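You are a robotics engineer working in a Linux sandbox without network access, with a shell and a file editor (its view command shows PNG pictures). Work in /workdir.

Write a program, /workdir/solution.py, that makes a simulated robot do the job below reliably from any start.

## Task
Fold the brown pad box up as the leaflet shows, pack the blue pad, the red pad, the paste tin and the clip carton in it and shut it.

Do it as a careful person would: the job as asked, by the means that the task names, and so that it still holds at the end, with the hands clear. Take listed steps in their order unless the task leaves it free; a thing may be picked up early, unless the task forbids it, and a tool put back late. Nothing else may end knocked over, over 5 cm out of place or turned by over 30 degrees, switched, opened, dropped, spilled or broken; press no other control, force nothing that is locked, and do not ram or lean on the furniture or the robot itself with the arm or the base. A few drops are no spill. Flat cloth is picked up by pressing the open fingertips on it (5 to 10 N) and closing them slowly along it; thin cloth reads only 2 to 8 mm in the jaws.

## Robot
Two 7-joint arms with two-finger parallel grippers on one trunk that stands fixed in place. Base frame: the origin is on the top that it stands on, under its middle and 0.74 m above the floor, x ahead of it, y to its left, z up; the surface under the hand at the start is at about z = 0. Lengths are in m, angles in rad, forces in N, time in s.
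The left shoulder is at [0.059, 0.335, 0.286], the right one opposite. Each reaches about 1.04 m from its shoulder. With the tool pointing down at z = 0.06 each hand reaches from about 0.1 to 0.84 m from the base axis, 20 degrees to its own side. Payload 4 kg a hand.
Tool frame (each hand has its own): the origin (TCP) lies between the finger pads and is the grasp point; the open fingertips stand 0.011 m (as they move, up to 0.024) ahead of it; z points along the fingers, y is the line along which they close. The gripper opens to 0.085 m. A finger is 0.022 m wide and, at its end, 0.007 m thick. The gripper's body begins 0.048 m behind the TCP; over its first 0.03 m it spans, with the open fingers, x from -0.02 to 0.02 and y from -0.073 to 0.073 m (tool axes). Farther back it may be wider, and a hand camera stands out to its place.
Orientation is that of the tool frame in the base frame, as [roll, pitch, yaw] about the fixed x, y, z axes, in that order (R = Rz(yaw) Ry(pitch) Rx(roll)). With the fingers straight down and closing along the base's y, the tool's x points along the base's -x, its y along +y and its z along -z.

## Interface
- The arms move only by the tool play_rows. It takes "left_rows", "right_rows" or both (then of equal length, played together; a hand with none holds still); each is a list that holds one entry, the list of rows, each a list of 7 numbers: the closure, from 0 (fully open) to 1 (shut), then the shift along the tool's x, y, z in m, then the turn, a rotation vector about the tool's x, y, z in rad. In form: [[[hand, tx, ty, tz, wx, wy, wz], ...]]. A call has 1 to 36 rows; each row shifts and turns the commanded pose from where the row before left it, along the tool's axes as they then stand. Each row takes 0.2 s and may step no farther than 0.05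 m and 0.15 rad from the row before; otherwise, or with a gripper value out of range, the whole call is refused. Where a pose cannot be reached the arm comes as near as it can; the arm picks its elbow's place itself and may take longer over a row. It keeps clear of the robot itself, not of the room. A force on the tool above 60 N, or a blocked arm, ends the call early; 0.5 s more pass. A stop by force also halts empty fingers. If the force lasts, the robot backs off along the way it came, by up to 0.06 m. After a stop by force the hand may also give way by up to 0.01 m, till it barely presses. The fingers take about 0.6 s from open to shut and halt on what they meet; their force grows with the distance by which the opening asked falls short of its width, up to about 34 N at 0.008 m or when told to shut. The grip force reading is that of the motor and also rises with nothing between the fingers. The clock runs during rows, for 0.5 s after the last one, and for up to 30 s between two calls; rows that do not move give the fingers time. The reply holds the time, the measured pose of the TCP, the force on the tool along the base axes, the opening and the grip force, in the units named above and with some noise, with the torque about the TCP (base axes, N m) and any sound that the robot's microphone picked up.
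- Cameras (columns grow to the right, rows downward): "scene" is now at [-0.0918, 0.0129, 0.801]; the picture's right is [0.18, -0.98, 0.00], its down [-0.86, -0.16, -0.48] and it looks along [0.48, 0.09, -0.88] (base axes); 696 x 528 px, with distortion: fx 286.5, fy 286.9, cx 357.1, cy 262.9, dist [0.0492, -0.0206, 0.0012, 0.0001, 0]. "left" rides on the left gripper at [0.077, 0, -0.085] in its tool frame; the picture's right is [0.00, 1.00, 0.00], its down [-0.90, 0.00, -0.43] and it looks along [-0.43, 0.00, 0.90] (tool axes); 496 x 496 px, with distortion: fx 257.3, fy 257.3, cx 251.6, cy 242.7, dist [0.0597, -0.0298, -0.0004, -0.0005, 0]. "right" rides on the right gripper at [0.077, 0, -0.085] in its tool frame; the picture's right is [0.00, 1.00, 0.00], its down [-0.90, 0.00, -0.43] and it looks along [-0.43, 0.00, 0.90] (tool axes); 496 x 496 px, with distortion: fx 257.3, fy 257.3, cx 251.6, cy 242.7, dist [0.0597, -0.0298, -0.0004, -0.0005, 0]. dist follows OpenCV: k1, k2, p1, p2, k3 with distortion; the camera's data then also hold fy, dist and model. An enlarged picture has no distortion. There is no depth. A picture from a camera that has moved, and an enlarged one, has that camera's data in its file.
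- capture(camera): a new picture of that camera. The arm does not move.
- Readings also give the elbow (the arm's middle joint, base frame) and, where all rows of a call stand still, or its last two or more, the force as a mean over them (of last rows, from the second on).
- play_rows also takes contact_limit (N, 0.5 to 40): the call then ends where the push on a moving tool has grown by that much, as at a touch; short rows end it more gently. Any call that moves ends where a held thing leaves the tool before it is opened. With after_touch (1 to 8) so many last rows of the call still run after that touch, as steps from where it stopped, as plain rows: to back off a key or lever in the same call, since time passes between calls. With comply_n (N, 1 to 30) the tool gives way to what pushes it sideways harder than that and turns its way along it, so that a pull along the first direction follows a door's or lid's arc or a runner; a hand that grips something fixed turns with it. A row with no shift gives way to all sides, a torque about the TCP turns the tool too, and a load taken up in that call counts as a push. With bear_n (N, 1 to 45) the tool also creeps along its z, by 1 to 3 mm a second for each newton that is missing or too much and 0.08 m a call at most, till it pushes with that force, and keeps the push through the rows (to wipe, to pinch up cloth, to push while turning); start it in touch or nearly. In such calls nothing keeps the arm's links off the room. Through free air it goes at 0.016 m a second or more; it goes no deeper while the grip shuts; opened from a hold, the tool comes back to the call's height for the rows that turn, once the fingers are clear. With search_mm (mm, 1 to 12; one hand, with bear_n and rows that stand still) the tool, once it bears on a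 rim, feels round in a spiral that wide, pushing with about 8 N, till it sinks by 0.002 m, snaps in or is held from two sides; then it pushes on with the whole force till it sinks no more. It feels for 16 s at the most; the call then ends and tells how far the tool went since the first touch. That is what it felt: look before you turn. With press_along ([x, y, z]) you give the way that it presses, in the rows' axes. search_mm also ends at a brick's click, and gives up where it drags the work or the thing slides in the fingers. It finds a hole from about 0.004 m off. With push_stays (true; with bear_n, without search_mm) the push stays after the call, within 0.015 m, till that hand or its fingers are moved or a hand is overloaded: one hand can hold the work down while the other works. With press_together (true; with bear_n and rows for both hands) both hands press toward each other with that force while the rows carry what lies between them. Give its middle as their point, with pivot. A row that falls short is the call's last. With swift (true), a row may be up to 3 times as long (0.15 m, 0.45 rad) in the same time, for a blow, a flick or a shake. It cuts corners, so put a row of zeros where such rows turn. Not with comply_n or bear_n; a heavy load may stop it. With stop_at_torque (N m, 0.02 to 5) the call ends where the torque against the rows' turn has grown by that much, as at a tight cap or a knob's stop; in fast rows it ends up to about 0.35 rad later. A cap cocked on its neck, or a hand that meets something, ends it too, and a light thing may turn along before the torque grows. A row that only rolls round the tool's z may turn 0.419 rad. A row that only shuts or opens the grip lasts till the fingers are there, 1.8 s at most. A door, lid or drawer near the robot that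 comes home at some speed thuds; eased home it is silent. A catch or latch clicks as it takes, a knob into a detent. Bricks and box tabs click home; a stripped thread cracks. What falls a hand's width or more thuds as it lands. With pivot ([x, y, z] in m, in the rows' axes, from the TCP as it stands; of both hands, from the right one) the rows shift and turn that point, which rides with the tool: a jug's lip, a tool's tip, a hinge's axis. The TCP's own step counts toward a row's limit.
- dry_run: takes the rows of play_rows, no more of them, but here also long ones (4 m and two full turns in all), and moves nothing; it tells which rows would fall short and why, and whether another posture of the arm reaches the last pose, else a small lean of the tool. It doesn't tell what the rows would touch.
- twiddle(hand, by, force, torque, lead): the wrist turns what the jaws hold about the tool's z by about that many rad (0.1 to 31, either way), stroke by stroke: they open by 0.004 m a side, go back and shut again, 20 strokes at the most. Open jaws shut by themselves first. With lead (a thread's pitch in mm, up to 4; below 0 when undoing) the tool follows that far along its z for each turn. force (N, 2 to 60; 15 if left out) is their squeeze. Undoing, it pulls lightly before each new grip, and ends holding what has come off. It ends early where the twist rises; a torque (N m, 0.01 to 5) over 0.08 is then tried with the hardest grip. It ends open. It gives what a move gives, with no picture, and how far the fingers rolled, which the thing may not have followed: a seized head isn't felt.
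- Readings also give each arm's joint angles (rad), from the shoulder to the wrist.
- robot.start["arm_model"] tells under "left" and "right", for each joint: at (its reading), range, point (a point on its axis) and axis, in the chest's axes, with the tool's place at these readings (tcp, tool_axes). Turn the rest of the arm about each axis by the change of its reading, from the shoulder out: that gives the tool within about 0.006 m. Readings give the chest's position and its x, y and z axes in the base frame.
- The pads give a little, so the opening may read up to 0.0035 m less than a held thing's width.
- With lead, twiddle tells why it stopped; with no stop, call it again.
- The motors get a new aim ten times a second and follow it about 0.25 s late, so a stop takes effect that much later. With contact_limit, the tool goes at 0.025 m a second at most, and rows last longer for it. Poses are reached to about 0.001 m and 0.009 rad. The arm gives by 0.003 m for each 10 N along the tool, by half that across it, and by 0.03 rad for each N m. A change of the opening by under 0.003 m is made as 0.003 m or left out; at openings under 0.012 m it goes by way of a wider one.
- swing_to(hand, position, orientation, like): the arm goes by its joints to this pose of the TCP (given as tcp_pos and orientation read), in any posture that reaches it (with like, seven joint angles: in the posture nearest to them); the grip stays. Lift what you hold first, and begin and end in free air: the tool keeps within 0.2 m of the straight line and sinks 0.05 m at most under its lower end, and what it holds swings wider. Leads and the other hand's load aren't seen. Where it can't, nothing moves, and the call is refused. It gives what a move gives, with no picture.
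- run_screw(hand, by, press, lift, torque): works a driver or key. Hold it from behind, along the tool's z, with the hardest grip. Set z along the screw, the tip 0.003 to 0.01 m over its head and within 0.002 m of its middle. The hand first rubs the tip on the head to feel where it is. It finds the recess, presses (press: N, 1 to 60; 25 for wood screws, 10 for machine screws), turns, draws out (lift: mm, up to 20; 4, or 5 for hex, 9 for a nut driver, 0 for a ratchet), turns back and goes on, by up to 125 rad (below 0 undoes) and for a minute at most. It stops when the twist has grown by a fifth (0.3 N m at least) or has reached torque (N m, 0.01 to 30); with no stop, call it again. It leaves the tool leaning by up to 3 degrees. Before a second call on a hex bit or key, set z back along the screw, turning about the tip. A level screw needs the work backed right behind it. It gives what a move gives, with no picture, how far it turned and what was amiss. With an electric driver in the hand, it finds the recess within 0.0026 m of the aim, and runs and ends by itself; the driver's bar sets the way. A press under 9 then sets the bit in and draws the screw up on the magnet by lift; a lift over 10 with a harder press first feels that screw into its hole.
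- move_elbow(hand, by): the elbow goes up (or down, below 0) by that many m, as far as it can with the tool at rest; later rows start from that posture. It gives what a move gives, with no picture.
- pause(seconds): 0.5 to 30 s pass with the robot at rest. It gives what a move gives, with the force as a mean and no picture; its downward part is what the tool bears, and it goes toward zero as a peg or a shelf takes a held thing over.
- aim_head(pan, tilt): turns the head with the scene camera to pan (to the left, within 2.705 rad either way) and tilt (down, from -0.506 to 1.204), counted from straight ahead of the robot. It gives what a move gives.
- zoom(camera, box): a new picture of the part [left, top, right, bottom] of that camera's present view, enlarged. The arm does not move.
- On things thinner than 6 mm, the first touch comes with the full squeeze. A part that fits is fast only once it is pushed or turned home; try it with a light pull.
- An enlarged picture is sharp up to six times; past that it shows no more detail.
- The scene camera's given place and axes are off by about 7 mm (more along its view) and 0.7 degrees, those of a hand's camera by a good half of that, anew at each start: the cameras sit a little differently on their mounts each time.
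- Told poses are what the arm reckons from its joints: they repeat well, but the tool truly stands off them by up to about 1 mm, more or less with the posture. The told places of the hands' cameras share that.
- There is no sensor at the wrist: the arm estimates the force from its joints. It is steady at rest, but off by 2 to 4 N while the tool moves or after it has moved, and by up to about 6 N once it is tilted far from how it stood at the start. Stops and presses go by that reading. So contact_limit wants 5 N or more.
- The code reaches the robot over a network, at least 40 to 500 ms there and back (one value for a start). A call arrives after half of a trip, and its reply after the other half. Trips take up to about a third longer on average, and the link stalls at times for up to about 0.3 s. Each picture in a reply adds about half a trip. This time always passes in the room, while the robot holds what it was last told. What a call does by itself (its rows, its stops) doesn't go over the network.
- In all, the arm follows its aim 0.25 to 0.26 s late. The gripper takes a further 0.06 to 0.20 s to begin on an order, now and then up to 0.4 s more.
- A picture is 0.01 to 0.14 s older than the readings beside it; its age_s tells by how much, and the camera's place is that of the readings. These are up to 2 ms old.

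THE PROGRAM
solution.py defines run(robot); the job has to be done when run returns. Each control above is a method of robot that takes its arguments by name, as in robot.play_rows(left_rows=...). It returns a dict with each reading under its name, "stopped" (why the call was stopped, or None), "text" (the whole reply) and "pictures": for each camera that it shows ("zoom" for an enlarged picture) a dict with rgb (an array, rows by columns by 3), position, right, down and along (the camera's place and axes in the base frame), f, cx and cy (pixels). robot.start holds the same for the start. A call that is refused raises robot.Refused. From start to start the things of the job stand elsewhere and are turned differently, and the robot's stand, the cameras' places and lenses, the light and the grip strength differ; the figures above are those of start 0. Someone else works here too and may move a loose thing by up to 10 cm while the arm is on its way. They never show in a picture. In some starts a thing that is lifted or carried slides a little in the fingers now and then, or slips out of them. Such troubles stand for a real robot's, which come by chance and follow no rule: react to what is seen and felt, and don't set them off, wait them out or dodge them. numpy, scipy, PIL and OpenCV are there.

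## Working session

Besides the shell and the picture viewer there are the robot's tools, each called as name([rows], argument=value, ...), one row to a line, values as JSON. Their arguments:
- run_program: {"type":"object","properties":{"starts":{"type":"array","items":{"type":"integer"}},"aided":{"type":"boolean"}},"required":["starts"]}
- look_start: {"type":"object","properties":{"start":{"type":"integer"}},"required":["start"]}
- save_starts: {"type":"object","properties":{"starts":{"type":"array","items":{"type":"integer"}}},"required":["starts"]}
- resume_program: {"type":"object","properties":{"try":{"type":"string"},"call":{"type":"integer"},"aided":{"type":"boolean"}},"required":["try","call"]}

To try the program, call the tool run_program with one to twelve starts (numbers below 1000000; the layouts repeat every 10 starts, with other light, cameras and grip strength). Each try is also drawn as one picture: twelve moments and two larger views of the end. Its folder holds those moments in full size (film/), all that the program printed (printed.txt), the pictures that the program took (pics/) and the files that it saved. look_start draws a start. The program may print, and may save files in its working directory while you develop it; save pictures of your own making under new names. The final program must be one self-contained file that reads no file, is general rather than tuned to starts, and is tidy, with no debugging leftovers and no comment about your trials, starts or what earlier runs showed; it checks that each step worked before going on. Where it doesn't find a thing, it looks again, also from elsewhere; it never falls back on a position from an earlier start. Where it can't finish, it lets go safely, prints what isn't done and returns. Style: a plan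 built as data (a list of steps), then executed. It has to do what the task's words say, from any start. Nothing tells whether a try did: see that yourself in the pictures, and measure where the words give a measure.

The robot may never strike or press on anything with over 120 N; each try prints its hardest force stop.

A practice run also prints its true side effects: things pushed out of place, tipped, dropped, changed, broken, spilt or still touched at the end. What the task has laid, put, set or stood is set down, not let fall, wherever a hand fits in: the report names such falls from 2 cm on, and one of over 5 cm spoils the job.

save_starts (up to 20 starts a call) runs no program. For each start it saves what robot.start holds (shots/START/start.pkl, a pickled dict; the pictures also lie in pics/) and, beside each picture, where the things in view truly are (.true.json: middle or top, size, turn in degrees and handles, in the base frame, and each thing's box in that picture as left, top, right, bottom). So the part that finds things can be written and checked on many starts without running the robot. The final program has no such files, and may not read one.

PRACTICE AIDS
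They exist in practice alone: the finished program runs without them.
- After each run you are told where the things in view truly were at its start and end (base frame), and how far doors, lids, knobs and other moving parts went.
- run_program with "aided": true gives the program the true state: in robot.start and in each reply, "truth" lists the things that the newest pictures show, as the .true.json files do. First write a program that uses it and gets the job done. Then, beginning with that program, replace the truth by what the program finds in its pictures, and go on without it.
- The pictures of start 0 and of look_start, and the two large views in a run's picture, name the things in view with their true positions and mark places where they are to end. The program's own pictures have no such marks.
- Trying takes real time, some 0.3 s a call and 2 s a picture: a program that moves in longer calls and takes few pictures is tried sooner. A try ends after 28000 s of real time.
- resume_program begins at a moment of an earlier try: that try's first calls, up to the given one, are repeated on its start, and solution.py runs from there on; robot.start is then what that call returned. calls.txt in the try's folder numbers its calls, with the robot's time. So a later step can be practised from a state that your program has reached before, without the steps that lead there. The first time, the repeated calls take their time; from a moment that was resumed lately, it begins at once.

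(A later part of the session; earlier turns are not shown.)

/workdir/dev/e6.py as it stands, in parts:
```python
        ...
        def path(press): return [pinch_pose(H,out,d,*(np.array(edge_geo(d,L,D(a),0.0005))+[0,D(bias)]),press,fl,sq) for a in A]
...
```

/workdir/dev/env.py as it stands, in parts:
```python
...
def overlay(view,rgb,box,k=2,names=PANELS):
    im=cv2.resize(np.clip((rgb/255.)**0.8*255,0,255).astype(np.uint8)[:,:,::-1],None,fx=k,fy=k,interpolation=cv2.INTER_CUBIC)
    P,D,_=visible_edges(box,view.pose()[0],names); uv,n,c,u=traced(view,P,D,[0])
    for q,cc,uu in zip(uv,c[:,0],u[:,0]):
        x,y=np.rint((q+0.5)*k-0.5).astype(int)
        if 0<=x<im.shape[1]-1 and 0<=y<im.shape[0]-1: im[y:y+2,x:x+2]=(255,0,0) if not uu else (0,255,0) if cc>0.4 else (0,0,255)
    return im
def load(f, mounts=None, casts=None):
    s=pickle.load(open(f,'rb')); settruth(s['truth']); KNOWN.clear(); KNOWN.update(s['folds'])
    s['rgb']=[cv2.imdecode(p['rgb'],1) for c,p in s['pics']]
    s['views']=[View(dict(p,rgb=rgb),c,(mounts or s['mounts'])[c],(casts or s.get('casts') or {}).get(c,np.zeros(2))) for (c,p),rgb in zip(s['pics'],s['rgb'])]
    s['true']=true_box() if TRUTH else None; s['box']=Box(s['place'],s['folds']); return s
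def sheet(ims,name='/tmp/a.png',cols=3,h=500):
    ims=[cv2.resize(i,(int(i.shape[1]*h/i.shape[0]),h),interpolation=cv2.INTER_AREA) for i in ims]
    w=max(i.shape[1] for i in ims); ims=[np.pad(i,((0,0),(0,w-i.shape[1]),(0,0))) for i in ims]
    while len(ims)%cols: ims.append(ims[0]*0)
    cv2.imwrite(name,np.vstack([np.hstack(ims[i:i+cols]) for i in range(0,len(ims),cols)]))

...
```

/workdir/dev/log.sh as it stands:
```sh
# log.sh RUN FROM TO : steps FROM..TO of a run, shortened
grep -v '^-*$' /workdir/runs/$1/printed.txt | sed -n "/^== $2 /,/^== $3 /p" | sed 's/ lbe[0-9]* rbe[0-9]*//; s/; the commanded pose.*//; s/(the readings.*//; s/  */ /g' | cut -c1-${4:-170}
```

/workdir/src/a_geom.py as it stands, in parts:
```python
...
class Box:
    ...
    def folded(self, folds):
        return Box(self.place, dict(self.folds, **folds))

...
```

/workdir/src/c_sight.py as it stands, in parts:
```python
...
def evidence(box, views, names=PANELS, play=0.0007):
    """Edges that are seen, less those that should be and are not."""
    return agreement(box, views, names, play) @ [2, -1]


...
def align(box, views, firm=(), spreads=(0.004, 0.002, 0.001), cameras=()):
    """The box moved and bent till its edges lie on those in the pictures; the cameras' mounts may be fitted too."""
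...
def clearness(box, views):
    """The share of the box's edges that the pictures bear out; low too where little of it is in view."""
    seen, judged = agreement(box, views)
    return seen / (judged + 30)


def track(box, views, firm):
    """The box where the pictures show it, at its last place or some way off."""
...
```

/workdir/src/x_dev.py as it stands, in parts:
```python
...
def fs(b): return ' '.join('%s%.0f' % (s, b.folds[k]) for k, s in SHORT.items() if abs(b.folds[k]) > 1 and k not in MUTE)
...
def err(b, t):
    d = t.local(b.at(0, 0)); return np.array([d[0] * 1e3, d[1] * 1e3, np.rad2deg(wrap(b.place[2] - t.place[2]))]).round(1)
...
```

run_program(starts=[20,28,25], aided=true)

```text
start 20: the program ran to its end; ended at 107 s after 47 calls; force stops 0; side effects: none; picture: runs/055_start20/film.png
truly, at the start (base frame, m): brown pad box middle [0.308, -0.007, 0.002], turned 77.0 degrees; blue pad middle [0.428, 0.268, 0.021], turned 95.0 degrees; brown pad box inside top [0.307, -0.006, 0.003], turned 77.0 degrees; red pad middle [0.351, 0.264, 0.021], turned 90.0 degrees; paste tin middle [0.272, 0.261, 0.023], turned 101.0 degrees; clip carton middle [0.197, 0.257, 0.023], turned 97.0 degrees; brown pad box front wall middle [0.392, -0.026, 0.002], turned to -0.0 degrees (shut 90.0, open 0.0); brown pad box wall top middle [0.416, -0.032, 0.002], turned to -0.0 degrees (shut 90.0, open 0.0); brown pad box inner wall middle [0.44, -0.038, 0.002], turned to -0.0 degrees (shut 90.0, open 0.0); brown pad box right front ear middle [0.426, 0.11, 0.002], turned to -0.0 degrees (shut 90.0, open 0.0); brown pad box right side middle [0.341, 0.13, 0.002], turned to 0.0 degrees (shut 90.0, open 0.0); brown pad box left front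 ear middle [0.362, -0.163, 0.002], turned to -0.0 degrees (shut 90.0, open 0.0); brown pad box back wall middle [0.225, 0.013, 0.002], turned to -0.0 degrees (shut 90.0, open 0.0); brown pad box left side middle [0.276, -0.143, 0.002], turned to 0.0 degrees (shut 90.0, open 0.0); brown pad box right back ear middle [0.258, 0.15, 0.002], turned to 0.0 degrees (shut 90.0, open 0.0); brown pad box left back ear middle [0.193, -0.124, 0.002], turned to 0.0 degrees (shut 90.0, open 0.0)
truly, at the end (base frame, m): brown pad box middle [0.308, -0.007, 0.002], turned 77.0 degrees; blue pad middle [0.428, 0.268, 0.021], turned 95.0 degrees; brown pad box inside top [0.307, -0.006, 0.003], turned 77.0 degrees; red pad middle [0.351, 0.264, 0.021], turned 90.0 degrees; paste tin middle [0.272, 0.261, 0.023], turned 101.0 degrees; clip carton middle [0.197, 0.257, 0.023], turned 97.0 degrees; brown pad box left front ear middle [0.362, -0.163, 0.002], turned to -0.0 degrees (shut 90.0, open 0.0); pad kit board middle [0.312, 0.262, 0.006], turned 93.0 degrees; brown pad box left side middle [0.276, -0.143, 0.002], turned to 0.0 degrees (shut 90.0, open 0.0); brown pad box inner wall middle [0.44, -0.038, 0.002], turned to -0.0 degrees (shut 90.0, open 0.0); brown pad box wall top middle [0.416, -0.032, 0.002], turned to -0.0 degrees (shut 90.0, open 0.0); brown pad box front wall middle [0.392, -0.026, 0.002], turned to -0.0 degrees (shut 90.0, open 0.0); brown pad box right side middle [0.341, 0.13, 0.002], turned to 0.0 degrees (shut 90.0, open 0.0); brown pad box right front ear middle [0.426, 0.11, 0.002], turned to -0.0 degrees (shut 90.0, open 0.0); brown pad box left back ear middle [0.193, -0.124, 0.002], turned to 0.0 degrees (shut 90.0, open 0.0); brown pad box right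 back ear middle [0.258, 0.15, 0.002], turned to 0.0 degrees (shut 90.0, open 0.0)
truly, parts that move: brown pad box front wall turns from 90 (shut) to 0 (open) degrees: -0 at the start, -0 to -0 on the way, -0 at the end; brown pad box wall top turns from 90 (shut) to 0 (open) degrees: -0 at the start, -0 to -0 on the way, -0 at the end; brown pad box inner wall turns from 90 (shut) to 0 (open) degrees: -0 at the start, -0 to -0 on the way, -0 at the end; brown pad box right front ear turns from 90 (shut) to 0 (open) degrees: -0 at the start, -0 to -0 on the way, -0 at the end; brown pad box right side turns from 90 (shut) to 0 (open) degrees: 0 at the start, 0 to 0 on the way, 0 at the end; brown pad box left front ear turns from 90 (shut) to 0 (open) degrees: -0 at the start, -0 to -0 on the way, -0 at the end; brown pad box back wall turns from 90 (shut) to 0 (open) degrees: -0 at the start, -0 to -0 on the way, -0 at the end; brown pad box left side turns from 90 (shut) to 0 (open) degrees: 0 at the start, 0 to 0 on the way, 0 at the end
THING past r0.03 ['0.90', '0.85', '0.83'] [8. 2. 0.] -81 #46
   THING clip r0.65 ['0.46', '0.38', '0.37'] [ 11. -13.  -5.] -2 #46
   THING clip r0.03 ['0.86', '0.45', '0.29'] [12.  4.  0.] -1 #47
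Traceback (most recent call last):
  File "solution.py", line 2456, in prepare
    self.look_round()
    ~~~~~~~~~~~~~~~^^
  File "solution.py", line 2173, in look_round
    raise Failed("the box or one of the things is not to be seen")
<run_path>.Failed: the box or one of the things is not to be seen
--------------------------------------------------------------------------------------------------------------------------------------------------------------------------------------------------------------------------------------------------------------------------------------------------------------------------------------------------------------------------------------------------------------------------------------------------------------------------------------------------------------------------------------------------------------------------------------------------------------------------------------------------------------------------------------------------------------------------------------------------------------------------------------------------------------------------------------------------------------------------------------------------------------------------------------------------------------------------------------------------------------------------------------------------------------------------------------------------------------------------------------------------------------------------------------------------------------------------------------------------------------------------------------------------------------------------------------------------------------------------------------------------------------------------------------------------------------------------------------------------------------------------------------------------------------------------------------------------------------------------------------------------------------------------------------------------------------------------------------------------------------------------------------------------------------------------------------------------------------------------------------------------------------------------------------------------------------------------------------------------------------------------------------------------------------------------------

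start 28: the program ran to its end; ended at 1317 s after 894 calls; force stops 0; side effects: none; picture: runs/055_start28/film.png
truly, at the start (base frame, m): brown pad box middle [0.072, -0.135, 0.002], turned 48.0 degrees; blue pad middle [0.359, -0.025, 0.021], turned 52.0 degrees; brown pad box inside top [0.071, -0.134, 0.003], turned 48.0 degrees; red pad middle [0.3, 0.024, 0.021], turned 47.0 degrees; paste tin middle [0.239, 0.075, 0.023], turned 58.0 degrees; clip carton middle [0.181, 0.123, 0.023], turned 54.0 degrees; pad kit board middle [0.27, 0.05, 0.006], turned 50.0 degrees; brown pad box right front ear middle [0.232, -0.09, 0.002], turned to -0.0 degrees (shut 90.0, open 0.0); brown pad box right side middle [0.167, -0.031, 0.002], turned to 0.0 degrees (shut 90.0, open 0.0); brown pad box right back ear middle [0.104, 0.026, 0.002], turned to 0.0 degrees (shut 90.0, open 0.0)
truly, at the end (base frame, m): brown pad box middle [-0.152, -0.174, 0.002], turned 136.0 degrees; brown pad box inside top [-0.153, -0.175, 0.003], turned 136.0 degrees; beige shorts middle [-0.429, -0.531, 0.036], its own corners (two of the hem, then the upper outer ends) [[-0.403, -0.575, 0.001], [-0.323, -0.488, 0.001], [-0.392, -0.401, 0.004], [-0.513, -0.491, 0.002]], the middle of its top edge [-0.39, -0.464, 0.001], 17% lying open; brown pad box wall top middle [-0.109, -0.131, 0.045], turned to 81.7 degrees (shut 90.0, open 0.0); pad kit board middle [0.27, 0.05, 0.006], turned 50.0 degrees; brown pad box left front ear middle [-0.043, -0.195, 0.023], turned to 89.5 degrees (shut 90.0, open 0.0); brown pad box front wall middle [-0.107, -0.128, 0.023], turned to 89.4 degrees (shut 90.0, open 0.0); brown pad box inner wall middle [-0.112, -0.133,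 0.025], turned to 97.3 degrees (shut 90.0, open 0.0); brown pad box lid flap middle [-0.115, -0.137, 0.027], turned to 86.4 degrees (shut 90.0, open 0.0); brown pad box lid middle [-0.157, -0.179, 0.044], turned to 93.1 degrees (shut 90.0, open 0.0); brown pad box left lid wing middle [-0.074, -0.257, 0.028], turned to 93.9 degrees (shut 90.0, open 0.0); brown pad box left side middle [-0.067, -0.258, 0.023], turned to 89.2 degrees (shut 90.0, open 0.0); brown pad box right front ear middle [-0.175, -0.066, 0.023], turned to 89.5 degrees (shut 90.0, open 0.0); brown pad box back wall middle [-0.198, -0.221, 0.023], turned to 87.1 degrees (shut 90.0, open 0.0)
truly, parts that move: brown pad box right front ear turns from 90 (shut) to 0 (open) degrees: -0 at the start, -64.1 to 149 on the way, 89.5 at the end; brown pad box right side turns from 90 (shut) to 0 (open) degrees: 0 at the start, 0 to 157.9 on the way, 89.2 at the end; brown pad box right back ear turns from 90 (shut) to 0 (open) degrees: 0 at the start, -69.1 to 163 on the way, 89.3 at the end; brown pad box wall top turns from 90 (shut) to 0 (open) degrees: -0 at the start, -0 to 125.7 on the way, 81.7 at the end; brown pad box inner wall turns from 90 (shut) to 0 (open) degrees: -0 at the start, -6.4 to 108.4 on the way, 97.3 at the end; brown pad box front wall turns from 90 (shut) to 0 (open) degrees: -0 at the start, -0.1 to 93 on the way, 89.4 at the end; brown pad box back wall turns from 90 (shut) to 0 (open) degrees: -0 at the start, -0.2 to 90.6 on the way, 87.1 at the end; brown pad box right lid wing turns from 90 (shut) to 0 (open) degrees: 0 at the start, 0 to 172 on the way, 94.3 at the end
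80 1292s
  work1637 B87 L93 T86 | lag [1 1 1] F [-1  1  6] w0 | -0.152 -0.174 46 #882 1295s
  work1638 B87 L93 T86 | lag [0 0 0] F [-1  1  0] w0 | -0.152 -0.174 46 #883 1297s
   SEE 0.80 err [ 0.6  0.2 -0.1] moved 0.003 | [23, 0, 18, 106, 98] 216 | [91, 89, 82, 88, 89] 442 #888
  REST    B87 L93 T86 | lag [0 0 0] F [-1  2  1] w0 | -0.152 -0.174 46 #888 1299s
  END     F89 R82 I97 B87 L93 T86 lS89 rS89 lfe90 rfe90 lbe89 rbe89 lW94 rW94 | lag [0 0 0] F [-1  3  1] w0 | -0.152 -0.174 46 #894 1317s
-----------------------------------------------------------------------------------------------------------------------------------------------------------------------------------------------------------------------------------------------------------------------------------------------------------------------------------------------------------------------------------------------------------------------------------------------------------------------------------------------------------------------------------------------------------------------------------------------------------------------------------------------------------------------------------------------------------------------------------------------------------------------------------------------------------------------------------------------------------------------------------------------------------------------------------------------------------------------------------------------------------------------------------------------------------------------------------------------------------------------------------------------------------------------------------------------------------------------------------------------------------------------------------------------------------------------------------------------------------------------------------------------------------------------------------------------------------------------------------------------------------------------------------------------------------------------------------------------------------------------------------------------------------------------------------------------------------------------------------------------------------------------------------------------------------------------------------------------------------------------------------------------------------------------------------------------------------------------------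---------------------------------------------------------------------------------------------------

start 25: the program ran to its end; ended at 1627 s after 767 calls; force stops 0; side effects: none; picture: runs/055_start25/film.png
truly, at the start (base frame, m): brown pad box middle [0.047, -0.164, 0.002], turned 45.0 degrees; blue pad middle [0.316, -0.062, 0.021], turned 41.0 degrees; brown pad box inside top [0.046, -0.163, 0.003], turned 45.0 degrees; red pad middle [0.268, -0.002, 0.021], turned 36.0 degrees; paste tin middle [0.218, 0.059, 0.023], turned 47.0 degrees; clip carton middle [0.171, 0.118, 0.023], turned 43.0 degrees; pad kit board middle [0.243, 0.028, 0.006], turned 39.0 degrees; brown pad box right front ear middle [0.209, -0.127, 0.002], turned to -0.0 degrees (shut 90.0, open 0.0); brown pad box right side middle [0.147, -0.065, 0.002], turned to 0.0 degrees (shut 90.0, open 0.0)
truly, at the end (base frame, m): brown pad box middle [-0.193, -0.253, 0.002], turned 46.0 degrees; blue pad middle [0.316, -0.062, 0.021], turned 41.0 degrees; brown pad box inside top [-0.194, -0.252, 0.003], turned 46.0 degrees; red pad middle [0.268, -0.002, 0.021], turned 36.0 degrees; paste tin middle [0.218, 0.059, 0.023], turned 47.0 degrees; clip carton middle [0.171, 0.118, 0.023], turned 43.0 degrees; brown pad box lid flap middle [-0.365, -0.089, 0.013], turned to 41.4 degrees (shut 90.0, open 0.0); brown pad box left lid wing middle [-0.393, -0.218, 0.017], turned to 97.5 degrees (shut 90.0, open 0.0); brown pad box lid middle [-0.313, -0.138, 0.002], turned to 0.0 degrees (shut 90.0, open 0.0); brown pad box left back ear middle [-0.305, -0.278, 0.023], turned to 82.6 degrees (shut 90.0, open 0.0); brown pad box back wall middle [-0.255, -0.194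, 0.002], turned to -0.0 degrees (shut 90.0, open 0.0); brown pad box right lid wing middle [-0.237, -0.055, 0.017], turned to 97.0 degrees (shut 90.0, open 0.0); brown pad box right back ear middle [-0.173, -0.141, 0.023], turned to 83.1 degrees (shut 90.0, open 0.0); brown pad box left side middle [-0.275, -0.339, 0.023], turned to 89.9 degrees (shut 90.0, open 0.0); pad box leaflet middle [-0.292, 0.174, 0.133], turned 45.0 degrees; brown pad box wall top middle [-0.149, -0.295, 0.045], turned to 80.7 degrees (shut 90.0, open 0.0)
truly, parts that move: brown pad box right front ear turns from 90 (shut) to 0 (open) degrees: -0 at the start, -42.9 to 146.6 on the way, 89.5 at the end; brown pad box right side turns from 90 (shut) to 0 (open) degrees: 0 at the start, 0 to 151.5 on the way, 89.4 at the end; brown pad box wall top turns from 90 (shut) to 0 (open) degrees: -0 at the start, -0 to 123.5 on the way, 80.7 at the end; brown pad box front wall turns from 90 (shut) to 0 (open) degrees: -0 at the start, -0.1 to 92.7 on the way, 89.4 at the end; brown pad box inner wall turns from 90 (shut) to 0 (open) degrees: -0 at the start, -4.6 to 108.9 on the way, 98.2 at the end; brown pad box right back ear turns from 90 (shut) to 0 (open) degrees: 0 at the start, -47.3 to 162.8 on the way, 83.1 at the end; brown pad box back wall turns from 90 (shut) to 0 (open) degrees: -0 at the start, -0.2 to 1 on the way, -0 at the end; brown pad box right lid wing turns from 90 (shut) to 0 (open) degrees: 0 at the start, 0 to 172 on the way, 97 at the end
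x[-0.9  0.  -0.4] -1 c3.9 left z[-0.   -0.47 -0.88] x[-0.  -0.9  0.5] (0, 0.035) c1.2
  costs ['5.8', '6.2', '7.7']
   right z[ 0.42  0.   -0.91] x[ 0.9 -0.   0.4] -1 c3.9 left z[-0.   -0.47 -0.88] x[ 1. -0.  0.] (-0.04, -0.035) c1.5
Traceback (most recent call last):
  File "solution.py", line 2403, in fold
    hands = self.approach(stroke, tried)
  File "solution.py", line 2397, in approach
    raise Failed("the arms find no way to the box")
<run_path>.Failed: the arms find no way to the box
-----------------------------------------------------------------------------------------------------------------------------------------------------------------------------------------------------------------------------------------------------------------------------------------------------------------------------------------------------------------------------------------------------------------------------------------------------------------------------------------------------------------------------------------------------------------------------------------------------------------------------------------------------------------------------------------------------------------------------------------------------------------------------------------------------------------------------------------------------------------------------------------------------------------------------------------------------------------------------------------------------------------------------------------------------------------------------------------------------------------------------------------------------------------------------------------------------------------------------------------------------------------------------------------------------------------------------------------------------------------------------------------------------------------------------------------------------------------------------------------------------------------------------------------------------------------------------------------------------------------------------------------------------------------------------------------------------------------------------------------------------------------------------------------------------------------------------------------------------------------------------------------------------------------------------------------------------------------------------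---------------------------------------------------------------------------------------------------
```

```bash
cd /workdir; head -40 runs/055_start20/printed.txt | cut -c1-150; echo; grep -E "SEE|THING|learn|places|from|slide|AGAIN|STOP|floor|in hand|down|packed|^==" runs/055_start28/printed.txt | sed 's/  */ /g' | cut -c1-140
```

```text
  learn [0.24 0.17 0.9  0.22 0.3 ] 0.37
   THING blue r0.65 ['0.43', '0.35', '0.35'] [-37.   4.  -5.] 1 #12
   THING red  r0.65 ['0.37', '0.31', '0.31'] [-30.   5.  -5.] -0 #12
   THING past r0.65 ['0.83', '0.82', '0.81'] [ 8. 10. -5.] 55 #12
   THING past r0.03 ['0.91', '0.85', '0.84'] [4. 7. 0.] -81 #13
   THING clip r0.65 ['0.49', '0.39', '0.36'] [-27.   7.  -5.] -1 #13
   THING clip r0.03 ['0.48', '0.30'] [-29.   5.   0.] -2 #14
  learn [0.19 0.35 0.85 0.22 0.31] 0.39
   THING blue r0.65 ['0.37', '0.37', '0.35'] [ -1. -20.  -5.] 23 #27
   THING red  r0.65 ['0.36', '0.31', '0.31'] [  9. -16.  -5.] -2 #27
   THING past r0.65 ['0.85', '0.84', '0.83'] [14. -2. -5.] 12 #27
   THING past r0.03 ['0.90', '0.86', '0.85'] [-2. 12.  0.] 66 #28
   THING clip r0.65 ['0.56', '0.47', '0.37'] [-28.  -2.  -5.] 1 #28
   THING clip r0.03 ['0.55', '0.37'] [-31.  -3.   0.] 1 #29
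  learn [0.14 0.32 0.41 0.87 0.22] 0.40
   THING blue r0.65 ['0.39', '0.39', '0.38'] [-33.   9.  -5.] 1 #45
   THING red  r0.65 ['0.36', '0.34', '0.24'] [ 11. -14.  -5.] -2 #45
   THING past r0.65 ['0.84', '0.82', '0.82'] [12.  5. -5.] 34 #45
   THING past r0.03 ['0.90', '0.85', '0.83'] [8. 2. 0.] -81 #46
   THING clip r0.65 ['0.46', '0.38', '0.37'] [ 11. -13.  -5.] -2 #46
   THING clip r0.03 ['0.86', '0.45', '0.29'] [12.  4.  0.] -1 #47
Traceback (most recent call last):
  File "solution.py", line 2456, in prepare
    self.look_round()
    ~~~~~~~~~~~~~~~^^
  File "solution.py", line 2173, in look_round
    raise Failed("the box or one of the things is not to be seen")
<run_path>.Failed: the box or one of the things is not to be seen
------------------------------------------------------------------------------------------------------------------------------------------------------

 learn [0.94 0.91 0.92 0.9 0.9 0.89] 0.88
 THING blue r0.65 ['0.80', '0.79', '0.67'] [-1. 5. -5.] -1 #12
 THING blue r0.03 ['0.89', '0.80', '0.79'] [-5. 4. 0.] 1 #13
 THING red r0.65 ['0.79', '0.74', '0.67'] [-0. 4. -5.] -1 #13
 THING red r0.03 ['0.87', '0.86', '0.78'] [-5. 3. 0.] 1 #14
 THING past r0.65 ['0.89', '0.89', '0.88'] [-2. 4. -5.] 13 #14
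 THING past r0.03 ['0.92', '0.89', '0.89'] [-5. 3. 0.] 47 #15
 THING clip r0.65 ['0.88', '0.87', '0.82'] [-0. 4. -5.] -0 #15
 THING clip r0.03 ['0.98', '0.88', '0.86'] [-4. 1. 0.] 1 #16
 SEE 0.84 err [-2.3 2.6 0.1] moved 0.002 #17
 learn [0.91 0.95 0.97] 0.89
places 15.681532426284065 146 35 80s [0. 0. 0. 0. 0.2 0. 0. 0.2 0. 0. 0. 0. 0. 0. 0. 0. 0. 0.2]
 from 0 [ -0.225 -0.275 -135.01 ]
 from 4 [ -0.2 -0.275 -105.008]
 from 9 [ -0.25 -0.175 120.009]
 from 14 [-0.15 -0.175 45.003]
slide [ 0.072 -0.134 5.544] -> [-0.225 -0.275 3.927] [('left', (0.0, 0.09)), ('right', (-0.085, -0.138))] 5.2
 SEE 0.74 err [-0.4 0.8 -0.2] moved 0.182 #55
slide [-0.142 -0.271 4.42 ] -> [-0.225 -0.275 3.927] [('right', (0.085, -0.138)), ('left', (-0.24, -0.07))] 1.4
 SEE 0.72 err [-1.8 2.1 0.3] moved 0.003 #62
 SEE 0.68 err [-1.8 -0.3 -0.2] moved 0.066 #73
slide [-0.192 -0.287 4.08 ] -> [-0.225 -0.275 3.927] [('right', (0.085, -0.138)), ('left', (-0.24, 0.07))] 0.6
 SEE 0.68 err [-1.9 -0.2 -0.5] moved 0.019 #93
 learn [0.92 0.97 0.93 0.97 0.98] 0.93
== 0 fold the left side up #149
 SEE 0.73 err [-1.6 1.2 0.3] moved 0.007 | [60, 0, -20] 255 | [58, 0, -4] 242 #187
 AGAIN
 SEE 0.67 err [-2. 1. 0.] moved 0.002 #201
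 SEE 0.68 err [-2.1 0.6 0.3] moved 0.001 | [59, 4, -49] 171 | [56, 100, -26] 183 #214
 AGAIN
 SEE 0.71 err [-2.1 -0. 0.3] moved 0.001 #224
 SEE 0.71 err [-2. 1.4 0.4] moved 0.003 #232
 SEE 0.77 err [-2.1 0.5 0.3] moved 0.001 | [92, 93, -34] 323 | [93, 93, -36] 327 #244
== 1 fold the right side up #244
 SEE 0.70 err [-1.8 1.8 0.3] moved 0.001 #252
 SEE 0.81 err [-2.5 1.8 0.2] moved 0.004 #259
 SEE 0.67 err [-1.2 0.3 -0. ] moved 0.003 | [88, -15, -19] 195 | [88, -15, -19] 195 #278
== 2 turn the left front ear in #278
 SEE 0.73 err [-2.2 1. 0.2] moved 0.002 #293
 SEE 0.77 err [-2. 0.4 0. ] moved 0.001 | [76] 290 | [76] 291 #301
== 3 turn the right front ear in #301
 SEE 0.71 err [-1.6 0.5 -0.1] moved 0.001 | [70] 245 | [71] 244 #324
== 4 turn the left back ear in #324
slide [-0.226 -0.292 3.979] -> [-0.2 -0.275 4.451] [('right', (0.03, -0.119, 0.03))] 0.3
 SEE 0.68 err [-0.7 0.4 0.2] moved 0.001 | [85] 240 | [84] 241 #360
== 5 turn the right back ear in #360
 SEE 0.55 err [-0.3 1. -0.2] moved 0.002 | [87] 87 | [87] 84 #382
== 6 crease the top of the front wall #382
 SEE 0.56 err [-0.5 2.1 0.3] moved 0.003 #390
 SEE 0.60 err [-1.2 2.1 0.3] moved 0.002 #397
 SEE 0.59 err [-1.4 1.4 0.1] moved 0.003 | [64, 0, 0] 155 | [64, 0, 0] 155 #411
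== 7 raise the front wall #411
 SEE 0.67 err [-0.8 1.6 0. ] moved 0.001 | [34, 59, 0] 254 | [44, 47, 0] 283 #436
== 8 roll it over the ears till its tabs sit in the slots #436
 SEE 0.70 err [-1.5 1.5 -0.1] moved 0.001 #444
 SEE 0.75 err [-1.2 2.3 0.2] moved 0.002 #451
 SEE 0.70 err [-0.8 2.3 0.2] moved 0.005 | [91, 66, 111] 316 | [91, 78, 99] 268 #470
== 9 fold the left wing of the lid up #470
slide [-0.204 -0.285 4.453] -> [-0.238 -0.202 2.684] [('right', (0.03, 0.119, 0.03))] 3.8
 SEE 0.71 err [-2.3 -0.7 -0. ] moved 0.003 #485
slide [-0.241 -0.201 2.688] -> [-0.25 -0.175 2.094] [('right', (0, 0.119, 0.03))] 0.3
 SEE 0.70 err [-1.9 -0.8 -0. ] moved 0.001 #491
 SEE 0.75 err [-1. -1.9 0.2] moved 0.002 #513
 SEE 0.76 err [-0.4 -1.5 0.2] moved 0.001 | [99] 325 | [99] 322 #532
== 10 fold the right wing of the lid up #532
 SEE 0.78 err [-0.4 -2. 0.1] moved 0.001 #539
 SEE 0.76 err [-1. -2. 0.] moved 0.001 | [95] 280 | [95] 280 #563
== 11 fold the tuck of the lid up #563
 SEE 0.75 err [-1. -2. 0.] moved 0.000 #573
 SEE 0.72 err [-1.1 -1.3 0.2] moved 0.007 | [45] 314 | [45] 317 #595
== 12 raise the back wall #595
 SEE 0.74 err [-0.9 -1.8 0.2] moved 0.001 #603
 SEE 0.74 err [-1.4 -2.3 0.4] moved 0.002 #610
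 SEE 0.75 err [-0.8 -1.7 0. ] moved 0.002 | [20, 0, 45, 100, 102] 355 | [20, 0, 44, 96, 110] 343 #620
== 13 pack the blue pad #620
 THING blue r0.15 [] #623
 THING blue r0.20 ['0.87', '0.75', '0.75'] [-1. -1. -5.] 1 #628
 THING blue r0.03 ['0.88', '0.88', '0.75'] [-5. -1. 0.] 1 #629
 THING blue r0.02 ['0.65', '0.65', '0.16'] [-0. -0. 0.] -1 #636
 STOP stopped in row 13 (left hand): the force on the tool changed by as much as was asked; the commanded pose now lies on the row's line, a
 floor 0.0117 touch B20 T46 | lag [0 0 0] F [2 0 2] w62 | -0.260 -0.176 -240 #638 987s
 THING blue r0.02 ['0.62'] [-4. 0. -0.] 10 #640
 SEE 0.74 err [-0.9 -1.8 0.2] moved 0.001 #646
 THING blue r0.03 ['0.59', '0.14'] [-1. 0. -0.] 0 #646
 in hand [0.035 0.137 0. ] -0.0
 STOP stopped in row 18 (left hand): the force on the tool changed by as much as was asked; the commanded pose now lies on the row's line, a
 down 0.0033 B20 T46 | lag [0 0 0] F [ 1 0 -1] w45 | -0.260 -0.176 -240 #648 1007s
 THING blue r0.15 ['0.63', '0.63', '0.53'] [-1. -1. 4.] -2 #656
 THING blue r0.03 ['0.62', '0.57', '0.54'] [ 1. 0. -1.] -0 #657
 packed [-0.025 -0.056 0.002] -91
== 14 pack the red pad #657
 THING red r0.15 [] #662
 THING red r0.20 ['0.86', '0.60', '0.60'] [ 3. 1. -5.] 1 #667
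 THING red r0.03 ['0.86', '0.86', '0.86'] [0. 1. 0.] 1 #668
slide [-0.258 -0.176 2.103] -> [-0.15 -0.175 0.785] [('left', (-0.03, -0.119, 0.03))] 0.5
 THING red r0.02 ['0.68', '0.68', '0.16'] [-1. 1. 0.] -0 #691
 STOP stopped in row 13 (left hand): the force on the tool changed by as much as was asked; the commanded pose now lies on the row's line, a
 floor 0.0116 touch B20 T46 | lag [0 0 0] F [0 1 2] w63 | -0.152 -0.176 45 #693 1058s
 THING red r0.02 ['0.63'] [-1. 0. -0.] 1 #695
 STOP stopped in row 10 (left hand): the held thing left the tool; the commanded pose is now the measured one
 SEE 0.78 err [ 0.3 -2.4 -0.2] moved 0.002 #702
 THING red r0.15 ['0.81', '0.81', '0.61'] [1. 1. 8.] -2 #707
 THING red r0.03 ['0.81', '0.81', '0.81'] [2. 0. 3.] 0 #708
 THING red r0.02 ['0.65'] [ 0. -1. 3.] -3 #719
 STOP stopped in row 14 (left hand): the force on the tool changed by as much as was asked; the commanded pose now lies on the row's line, a
 floor 0.0111 touch B20 T46 | lag [0 0 0] F [0 1 1] w63 | -0.152 -0.176 45 #721 1096s
 THING red r0.02 ['0.62'] [ 0. 1. 12.] -5 #723
 SEE 0.69 err [-0.9 -2.1 -0.1] moved 0.074 #728
 THING red r0.03 ['0.64', '0.17'] [-0. -1. 9.] -4 #728
 in hand [-0.002 0.566 0. ] -4.4
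 down 0.0041 B20 T46 | lag [-2 -1 5] F [ 0 -1 4] w45 | -0.184 -0.192 57 #730 1113s
 SEE 0.72 err [-2. -1.1 0. ] moved 0.003 #735
 THING red r0.15 ['0.72', '0.72', '0.67'] [2. 0. 4.] 2 #738
 THING red r0.03 ['0.73', '0.73', '0.72'] [ 0. 0. -1.] 3 #739
 packed [-0.028 0.052 0.002] 97
== 15 pack the paste tin #739
 THING past r0.15 ['0.53', '0.35'] [ 8. 0. -5.] -46 #744
 THING past r0.03 ['0.53', '0.53', '0.35'] [ 4. -0. 0.] -63 #745
 THING past r0.20 ['0.89', '0.46', '0.18'] [ 1. 1. -5.] 33 #753
 THING past r0.03 ['0.91', '0.91', '0.45'] [1. 1. 0.] 81 #754
slide [-0.184 -0.194 0.989] -> [-0.15 -0.175 0.785] [('left', (-0.03, -0.119, 0.03))] 0.2
 SEE 0.75 err [ 1.1 -3. -0.3] moved 0.003 #779
 THING past r0.02 ['0.91'] [-2. 0. 0.] -48 #779
 STOP stopped in row 13 (left hand): the force on the tool changed by as much as was asked; the commanded pose now lies on the row's line, a
 floor 0.0114 touch B20 T46 | lag [0 0 0] F [0 3 1] w62 | -0.153 -0.175 46 #781 1174s
 THING past r0.02 ['0.90'] [-2. 2. -1.] -74 #783
 THING past r0.03 ['0.79'] [-0. -2. -1.] 67 #789
 in hand [ 0.652 -0.62 0. ] 0.0
 STOP stopped in row 18 (left hand): the force on the tool changed by as much as was asked; the commanded pose now lies on the row's line, a
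 down 0.0027 B20 T46 | lag [0 0 0] F [1 2 1] w43 | -0.153 -0.175 46 #791 1193s
 THING past r0.15 ['0.83', '0.62', '0.24'] [-2. -1. 4.] -75 #799
 THING past r0.03 ['0.81', '0.62'] [-1. -1. -1.] 45 #800
 packed [0.022 0.056 0.002] 58
== 16 pack the clip carton #800
 THING clip r0.15 ['0.88'] [ 3. 2. -5.] -0 #805
 THING clip r0.03 ['0.92', '0.88'] [1. 1. 0.] -0 #806
 SEE 0.74 err [ 1. -3.3 -0.2] moved 0.002 #814
 THING clip r0.02 ['0.89'] [-1. 0. 0.] -0 #814
 STOP stopped in row 13 (left hand): the force on the tool changed by as much as was asked; the commanded pose now lies on the row's line, a
 floor 0.0122 touch B20 T46 | lag [0 0 0] F [1 1 3] w85 | -0.153 -0.175 46 #816 1217s
 THING clip r0.02 ['0.84'] [-0. -0. 0.] 1 #818
 THING clip r0.03 ['0.81'] [0. 2. 1.] -1 #824
 in hand [-2.29 1.37 0. ] -0.9
 STOP stopped in row 18 (left hand): the force on the tool changed by as much as was asked; the commanded pose now lies on the row's line, a
 down 0.0031 B20 T46 | lag [0 0 0] F [1 1 0] w70 | -0.153 -0.175 46 #826 1236s
 THING clip r0.15 ['0.84', '0.51', '0.36'] [-1. -0. 4.] 1 #834
 THING clip r0.03 ['0.85', '0.36'] [-0. 1. -1.] 1 #835
 packed [ 0.023 -0.036 0.002] 91
== 17 shut the lid #835
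 THING blue r0.15 ['0.68', '0.50', '0.38'] [-1. 0. 4.] -0 #838
 THING blue r0.03 ['0.69', '0.50', '0.50'] [-1. 0. -1.] 1 #839
 packed [-0.026 -0.054 0.002] 91
 THING red r0.15 ['0.84', '0.84', '0.65'] [ 1. -0. 4.] -0 #842
 THING red r0.03 ['0.86', '0.86', '0.84'] [ 1. -1. -1.] 2 #843
 packed [-0.03 0.051 0.002] 97
 THING past r0.15 ['0.89', '0.82', '0.54'] [2. 0. 4.] -62 #846
 THING past r0.03 ['0.90', '0.87', '0.79'] [ 1. -1. -1.] 6 #847
 packed [0.024 0.054 0.002] 18
 THING clip r0.15 ['0.85', '0.52', '0.46'] [-1. -0. 4.] 1 #850
 THING clip r0.03 ['0.87', '0.47'] [-0. 1. -1.] 1 #851
 packed [ 0.023 -0.036 0.002] 91
 SEE 0.69 err [ 0.7 -2.5 0. ] moved 0.002 #860
 SEE 0.74 err [ 1. -3.9 -0.2] moved 0.002 #863
 SEE 0.80 err [ 0.6 0.2 -0.1] moved 0.003 | [23, 0, 18, 106, 98] 216 | [91, 89, 82, 88, 89] 442 #888
```

```bash
cd /workdir && grep -E "places|from|no tow" runs/055_start25/printed.txt | cut -c1-200; sh dev/log.sh 055_start25 12 13 200 | head -60
```

```text
places 13.441785665841879 311 114 174s [0.  0.  0.  0.  0.  0.  0.  0.3 0.  0.  0.  0.7 0.7 0.  0.  0.  0.  0. ]
   from 0 [  -0.2     -0.275 -120.009]
   from 3 [ -0.2    -0.275 -90.007]
   from 11 [ -0.2    -0.25  -45.003]
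   from 13 [-0.175 -0.225  0.   ]
== 12 raise the back wall #563
 costs ['4.2', '4.2', '5.9']
 right z[ 0.42 0. -0.91] x[-0.9 0. -0.4] -1 c2.2 left z[-0. -0.64 -0.77] x[ 0. 0.8 -0.6] (0, -0.07) c1.4
 swing off like by 0.17 [ 1.442 0.749 -0.583 1.7 -0.913 -0.017 -1.377] [ 1.421 0.76 -0.618 1.703 -1.072 -0.042 -1.206]
 costs ['4.2', '4.9', '6.0']
 right z[ 0.42 0. -0.91] x[ 0.9 -0. 0.4] -1 c2.2 left z[-0. -0.47 -0.88] x[ 1. -0. 0.] (-0.04, 0) c1.6
 costs ['4.9', '4.9', '6.8']
 right z[ 0.42 0. -0.91] x[-0.9 0. -0.4] -1 c2.9 left z[-0. -0.47 -0.88] x[ 1. -0. 0.] (0, 0) c1.2
 costs ['4.8', '5.2', '6.7']
 right z[ 0.42 0. -0.91] x[ 0.9 -0. 0.4] -1 c2.9 left z[-0. -0.64 -0.77] x[ 0. 0.8 -0.6] (0, -0.07) c1.4
 costs ['5.2', '5.2', '7.1']
 right z[ 0.42 0. -0.91] x[-0.9 0. -0.4] -1 c3.2 left z[-0. -0.47 -0.88] x[-0. -0.9 0.5] (0, 0) c1.0
 refused swing_to it found no way there; nothing moved
 room [0.03 0.03] [ 1.33 0.925 -0.972 1.635 -2.087 -0.593 2.768] [ 1.404 0.36 -0.198 1.906 -1.069 0.501 2.682]
 swing off like by 0.27 [ 1.426 0.831 -0.82 1.552 -0.571 -0.012 2.309] [ 1.426 0.832 -0.823 1.549 -0.838 -0.012 2.584]
 costs ['5.3', '5.9', '6.9']
 right z[ 0.42 0. -0.91] x[ 0.9 -0. 0.4] -1 c3.2 left z[-0. -0.47 -0.88] x[-0. -0.9 0.5] (0, 0) c1.1
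 costs ['6.1', '6.1', '7.7']
 right z[ 0.42 0. -0.91] x[-0.9 0. -0.4] -1 c3.9 left z[-0. -0.47 -0.88] x[-0. -0.9 0.5] (0, 0.035) c1.2
 costs ['5.8', '6.2', '7.7']
 right z[ 0.42 0. -0.91] x[ 0.9 -0. 0.4] -1 c3.9 left z[-0. -0.47 -0.88] x[ 1. -0. 0.] (-0.04, -0.035) c1.5
Traceback (most recent call last):
 File "solution.py", line 2403, in fold
 hands = self.approach(stroke, tried)
 File "solution.py", line 2397, in approach
 raise Failed("the arms find no way to the box")
<run_path>.Failed: the arms find no way to the box
```

```bash
cd /workdir && head -16 runs/055_start20/calls.txt | cut -c1-130; cat > /tmp/w6.py <<'E'
import sys; sys.path.insert(0,'/workdir/dev')
from env import *
for run in ('055_start20','055_start28'):
    s=load(sorted(glob.glob(f'/workdir/runs/{run}/snap_*round.pkl'))[0]); t=s['true']
    for v in s['views']:
        b=track(t,[v],()); print(v.picture.get('age_s'),err(b,t),'%.2f'%clearness(b,[v]))
E
OMP_NUM_THREADS=1 python3 /tmp/w6.py; sh dev/log.sh 055_start28 0 1 150
```

```text
1 2.5 s aim_head
2 2.6 s capture
3 4.6 s aim_head
4 4.8 s capture
5 8.5 s aim_head
6 8.7 s capture
7 10.5 s aim_head
8 10.7 s capture
9 12.5 s aim_head
10 12.7 s capture
11 14.6 s aim_head
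12 14.8 s capture
13 30.7 s zoom
14 32.6 s zoom
15 34.8 s swing_to
16 37.5 s aim_head
0.042 [-25.9   3.9   0.6] 0.66
0.026 [-12.8  20.7   0. ] 0.67
0.023 [ -8.1 -18.7  -0. ] 0.57
0.027 [  6.7 -15.6  -0.1] 0.76
0.042 [14.9 -1.3  0. ] 0.74
0.029 [ 6.1 17.7 -0.1] 0.71
0.038 [-9.4 -5.5  0.2] 0.70
0.023 [-13.6   8.2   0.2] 0.73
0.043 [10.9 -6.1 -0.2] 0.66
0.025 [13.4  6.8  0.4] 0.66
0.024 [ 8.2 15.8  0.1] 0.68
0.026 [-4.8 17.9  0.4] 0.69
== 0 fold the left side up #149
 costs ['1.6', '1.6', '1.6']
 right z[-0.47 0. -0.88] x[0. 1. 0.] 0 c1.1 left z[ 0.18 -0.18 -0.97] x[-0.7 0.7 -0.3] (0, -0.035) c0.5
 sett1267 | lag [0 0 0] F [ 0 -1 2] w0 | -0.219 -0.284 -132 #162 323s
 foll1368 | lag [1 7 2] F [ 4 18 5] w0 | -0.222 -0.284 -132 #169 330s
 foll1368 lS3 | lag [0 6 0] F [ 3 17 -1] w0 | -0.225 -0.283 -132 #170 331s
 foll1368 lS4 | lag [0 4 0] F [ 3 12 -2] w0 | -0.225 -0.283 -132 #171 332s
 foll1368 lS16 | lag [ 0 4 -1] F [ 3 10 -4] w0 | -0.225 -0.283 -132 #172 333s
 foll1368 lS34 | lag [0 5 1] F [ 4 13 3] w0 | -0.225 -0.283 -132 #173 334s
 foll1368 lS58 | lag [0 2 1] F [3 5 0] w0 | -0.225 -0.283 -132 #174 336s
 beyond -0.003
 foll1368 lS26 | lag [-1 0 0] F [ 1 -1 0] w0 | -0.225 -0.283 -132 #175 337s
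 foll1368 lS136 lfe-3 lbe-3 | lag [0 2 1] F [2 6 2] w0 | -0.225 -0.283 -132 #176 340s
 foll1368 lS85 lfe-28 lbe-30 | lag [0 0 0] F [ 2 -3 -2] w0 | -0.225 -0.283 -132 #182 347s
 SEE 0.73 err [-1.6 1.2 0.3] moved 0.007 | [60, 0, -20] 255 | [58, 0, -4] 242 #187
 REST lS85 lfe-28 lbe-30 | lag [0 0 0] F [ 1 -3 -2] w0 | -0.224 -0.282 -132 #187 349s
 AGAIN
 costs ['1.5', '1.5', '1.5']
 right z[-0.47 0. -0.88] x[0. 1. 0.] 0 c0.9 left z[ 0.18 -0.18 -0.97] x[0.7 0.7 0. ] (0, -0.07) c0.5
 sett1267 lS85 lfe-28 lbe-30 | lag [0 0 0] F [-1 -1 0] w0 | -0.224 -0.282 -132 #195 367s
 SEE 0.67 err [-2. 1. 0.] moved 0.002 #201
 beyond 0.0
 foll1368 lS85 lfe-28 lbe-30 | lag [-1 0 0] F [ 2 -1 -1] w0 | -0.225 -0.284 -132 #202 374s
 foll1368 lS143 lfe-28 lbe-29 | lag [0 0 0] F [3 2 1] w0 | -0.225 -0.285 -132 #203 377s
 foll1368 lS90 lfe-32 lbe-34 | lag [-1 0 0] F [ 1 -3 -2] w0 | -0.225 -0.285 -132 #209 384s
 SEE 0.68 err [-2.1 0.6 0.3] moved 0.001 | [59, 4, -49] 171 | [56, 100, -26] 183 #214
 REST lS90 lfe-32 lbe-34 | lag [-1 -1 0] F [ 2 -2 -2] w0 | -0.225 -0.284 -132 #214 386s
 AGAIN
 costs ['1.7', '1.7', '1.7']
 right z[-0.26 0. -0.97] x[0. 1. 0.] -0.04 c1.0 left z[ 0.18 -0.18 -0.97] x[ 0.7 -0.7 0.3] (0.035, -0.035) c0.6
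 SEE 0.71 err [-2.1 -0. 0.3] moved 0.001 #224
 sett1267 lS90 lfe-32 lbe-34 | lag [0 0 0] F [ 0 -2 0] w0 | -0.225 -0.284 -132 #225 417s
 SEE 0.71 err [-2. 1.4 0.4] moved 0.003 #232
 beyond 0.0
 foll1368 lS90 lfe-32 lbe-34 | lag [-1 0 0] F [ 1 -2 0] w0 | -0.226 -0.286 -132 #233 424s
 foll1368 lS142 lfe-32 lbe-34 | lag [0 0 1] F [1 1 1] w0 | -0.226 -0.286 -132 #234 428s
 foll1368 lS92 lfe-32 lbe-35 | lag [0 0 1] F [ 0 -4 -1] w0 | -0.226 -0.286 -132 #239 434s
 SEE 0.77 err [-2.1 0.5 0.3] moved 0.001 | [92, 93, -34] 323 | [93, 93, -36] 327 #244
 REST lS92 lfe-32 lbe-35 | lag [0 0 0] F [ 1 -3 -2] w0 | -0.226 -0.285 -132 #244 436s
== 1 fold the right side up #244
```

```bash
cd /workdir && cat > /tmp/w7.py <<'E'
import sys; sys.path.insert(0,'/workdir/dev')
from env import *
ims=[]
for n in (187,244):
    s=load(f'/workdir/runs/055_start28/snap_{n:04d}_look.pkl'); t=s['true']; V=s['views']; b=align(t,V)
    print(fs(t),'|',fs(b),err(b,t),evidence(b,V))
    names=('left side','left front ear','left back ear')
    for k in names:
        print(k,[(a,round(evidence(b.folded({k:a}),V,names,0.0014))) for a in (range(48,100,4) if 'side' in k else range(-48,110,8))])
    ims+=[overlay(v,r,b,1,names) for v,r in zip(V,s['rgb'])]
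sheet(ims,cols=3,h=496)
E
OMP_NUM_THREADS=1 python3 /tmp/w7.py
```

```text
lS85 lfe-28 lbe-30 | lS85 lfe-29 lbe-29 [-1.6  1.3  0.4] 300.0854211499958
left side [(48, 21), (52, 25), (56, 31), (60, 31), (64, 17), (68, 0), (72, -7), (76, 2), (80, 31), (84, 54), (88, 53), (92, 23), (96, -2)]
left front ear [(-48, 29), (-40, 39), (-32, 52), (-24, 47), (-16, 42), (-8, 32), (0, 32), (8, 30), (16, 27), (24, 19), (32, 19), (40, 19), (48, 19), (56, 15), (64, 19), (72, 18), (80, 24), (88, 34), (96, 35), (104, 24)]
left back ear [(-48, 37), (-40, 40), (-32, 52), (-24, 54), (-16, 40), (-8, 34), (0, 28), (8, 21), (16, 24), (24, 14), (32, 12), (40, 10), (48, 9), (56, 11), (64, 22), (72, 35), (80, 40), (88, 37), (96, 35), (104, 33)]
lS92 lfe-32 lbe-35 | lS92 lfe-31 lbe-36 [-2.   0.5  0.2] 338.2199939273902
left side [(48, -8), (52, -9), (56, -10), (60, -14), (64, -12), (68, -20), (72, -20), (76, -13), (80, -2), (84, 21), (88, 60), (92, 66), (96, 43)]
left front ear [(-48, 25), (-40, 39), (-32, 70), (-24, 35), (-16, 21), (-8, 20), (0, 18), (8, 12), (16, 12), (24, 6), (32, 11), (40, 11), (48, 13), (56, 11), (64, 14), (72, 18), (80, 26), (88, 52), (96, 51), (104, 30)]
left back ear [(-48, 57), (-40, 66), (-32, 71), (-24, 52), (-16, 46), (-8, 43), (0, 42), (8, 41), (16, 34), (24, 30), (32, 31), (40, 33), (48, 28), (56, 27), (64, 28), (72, 36), (80, 34), (88, 32), (96, 31), (104, 32)]
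```

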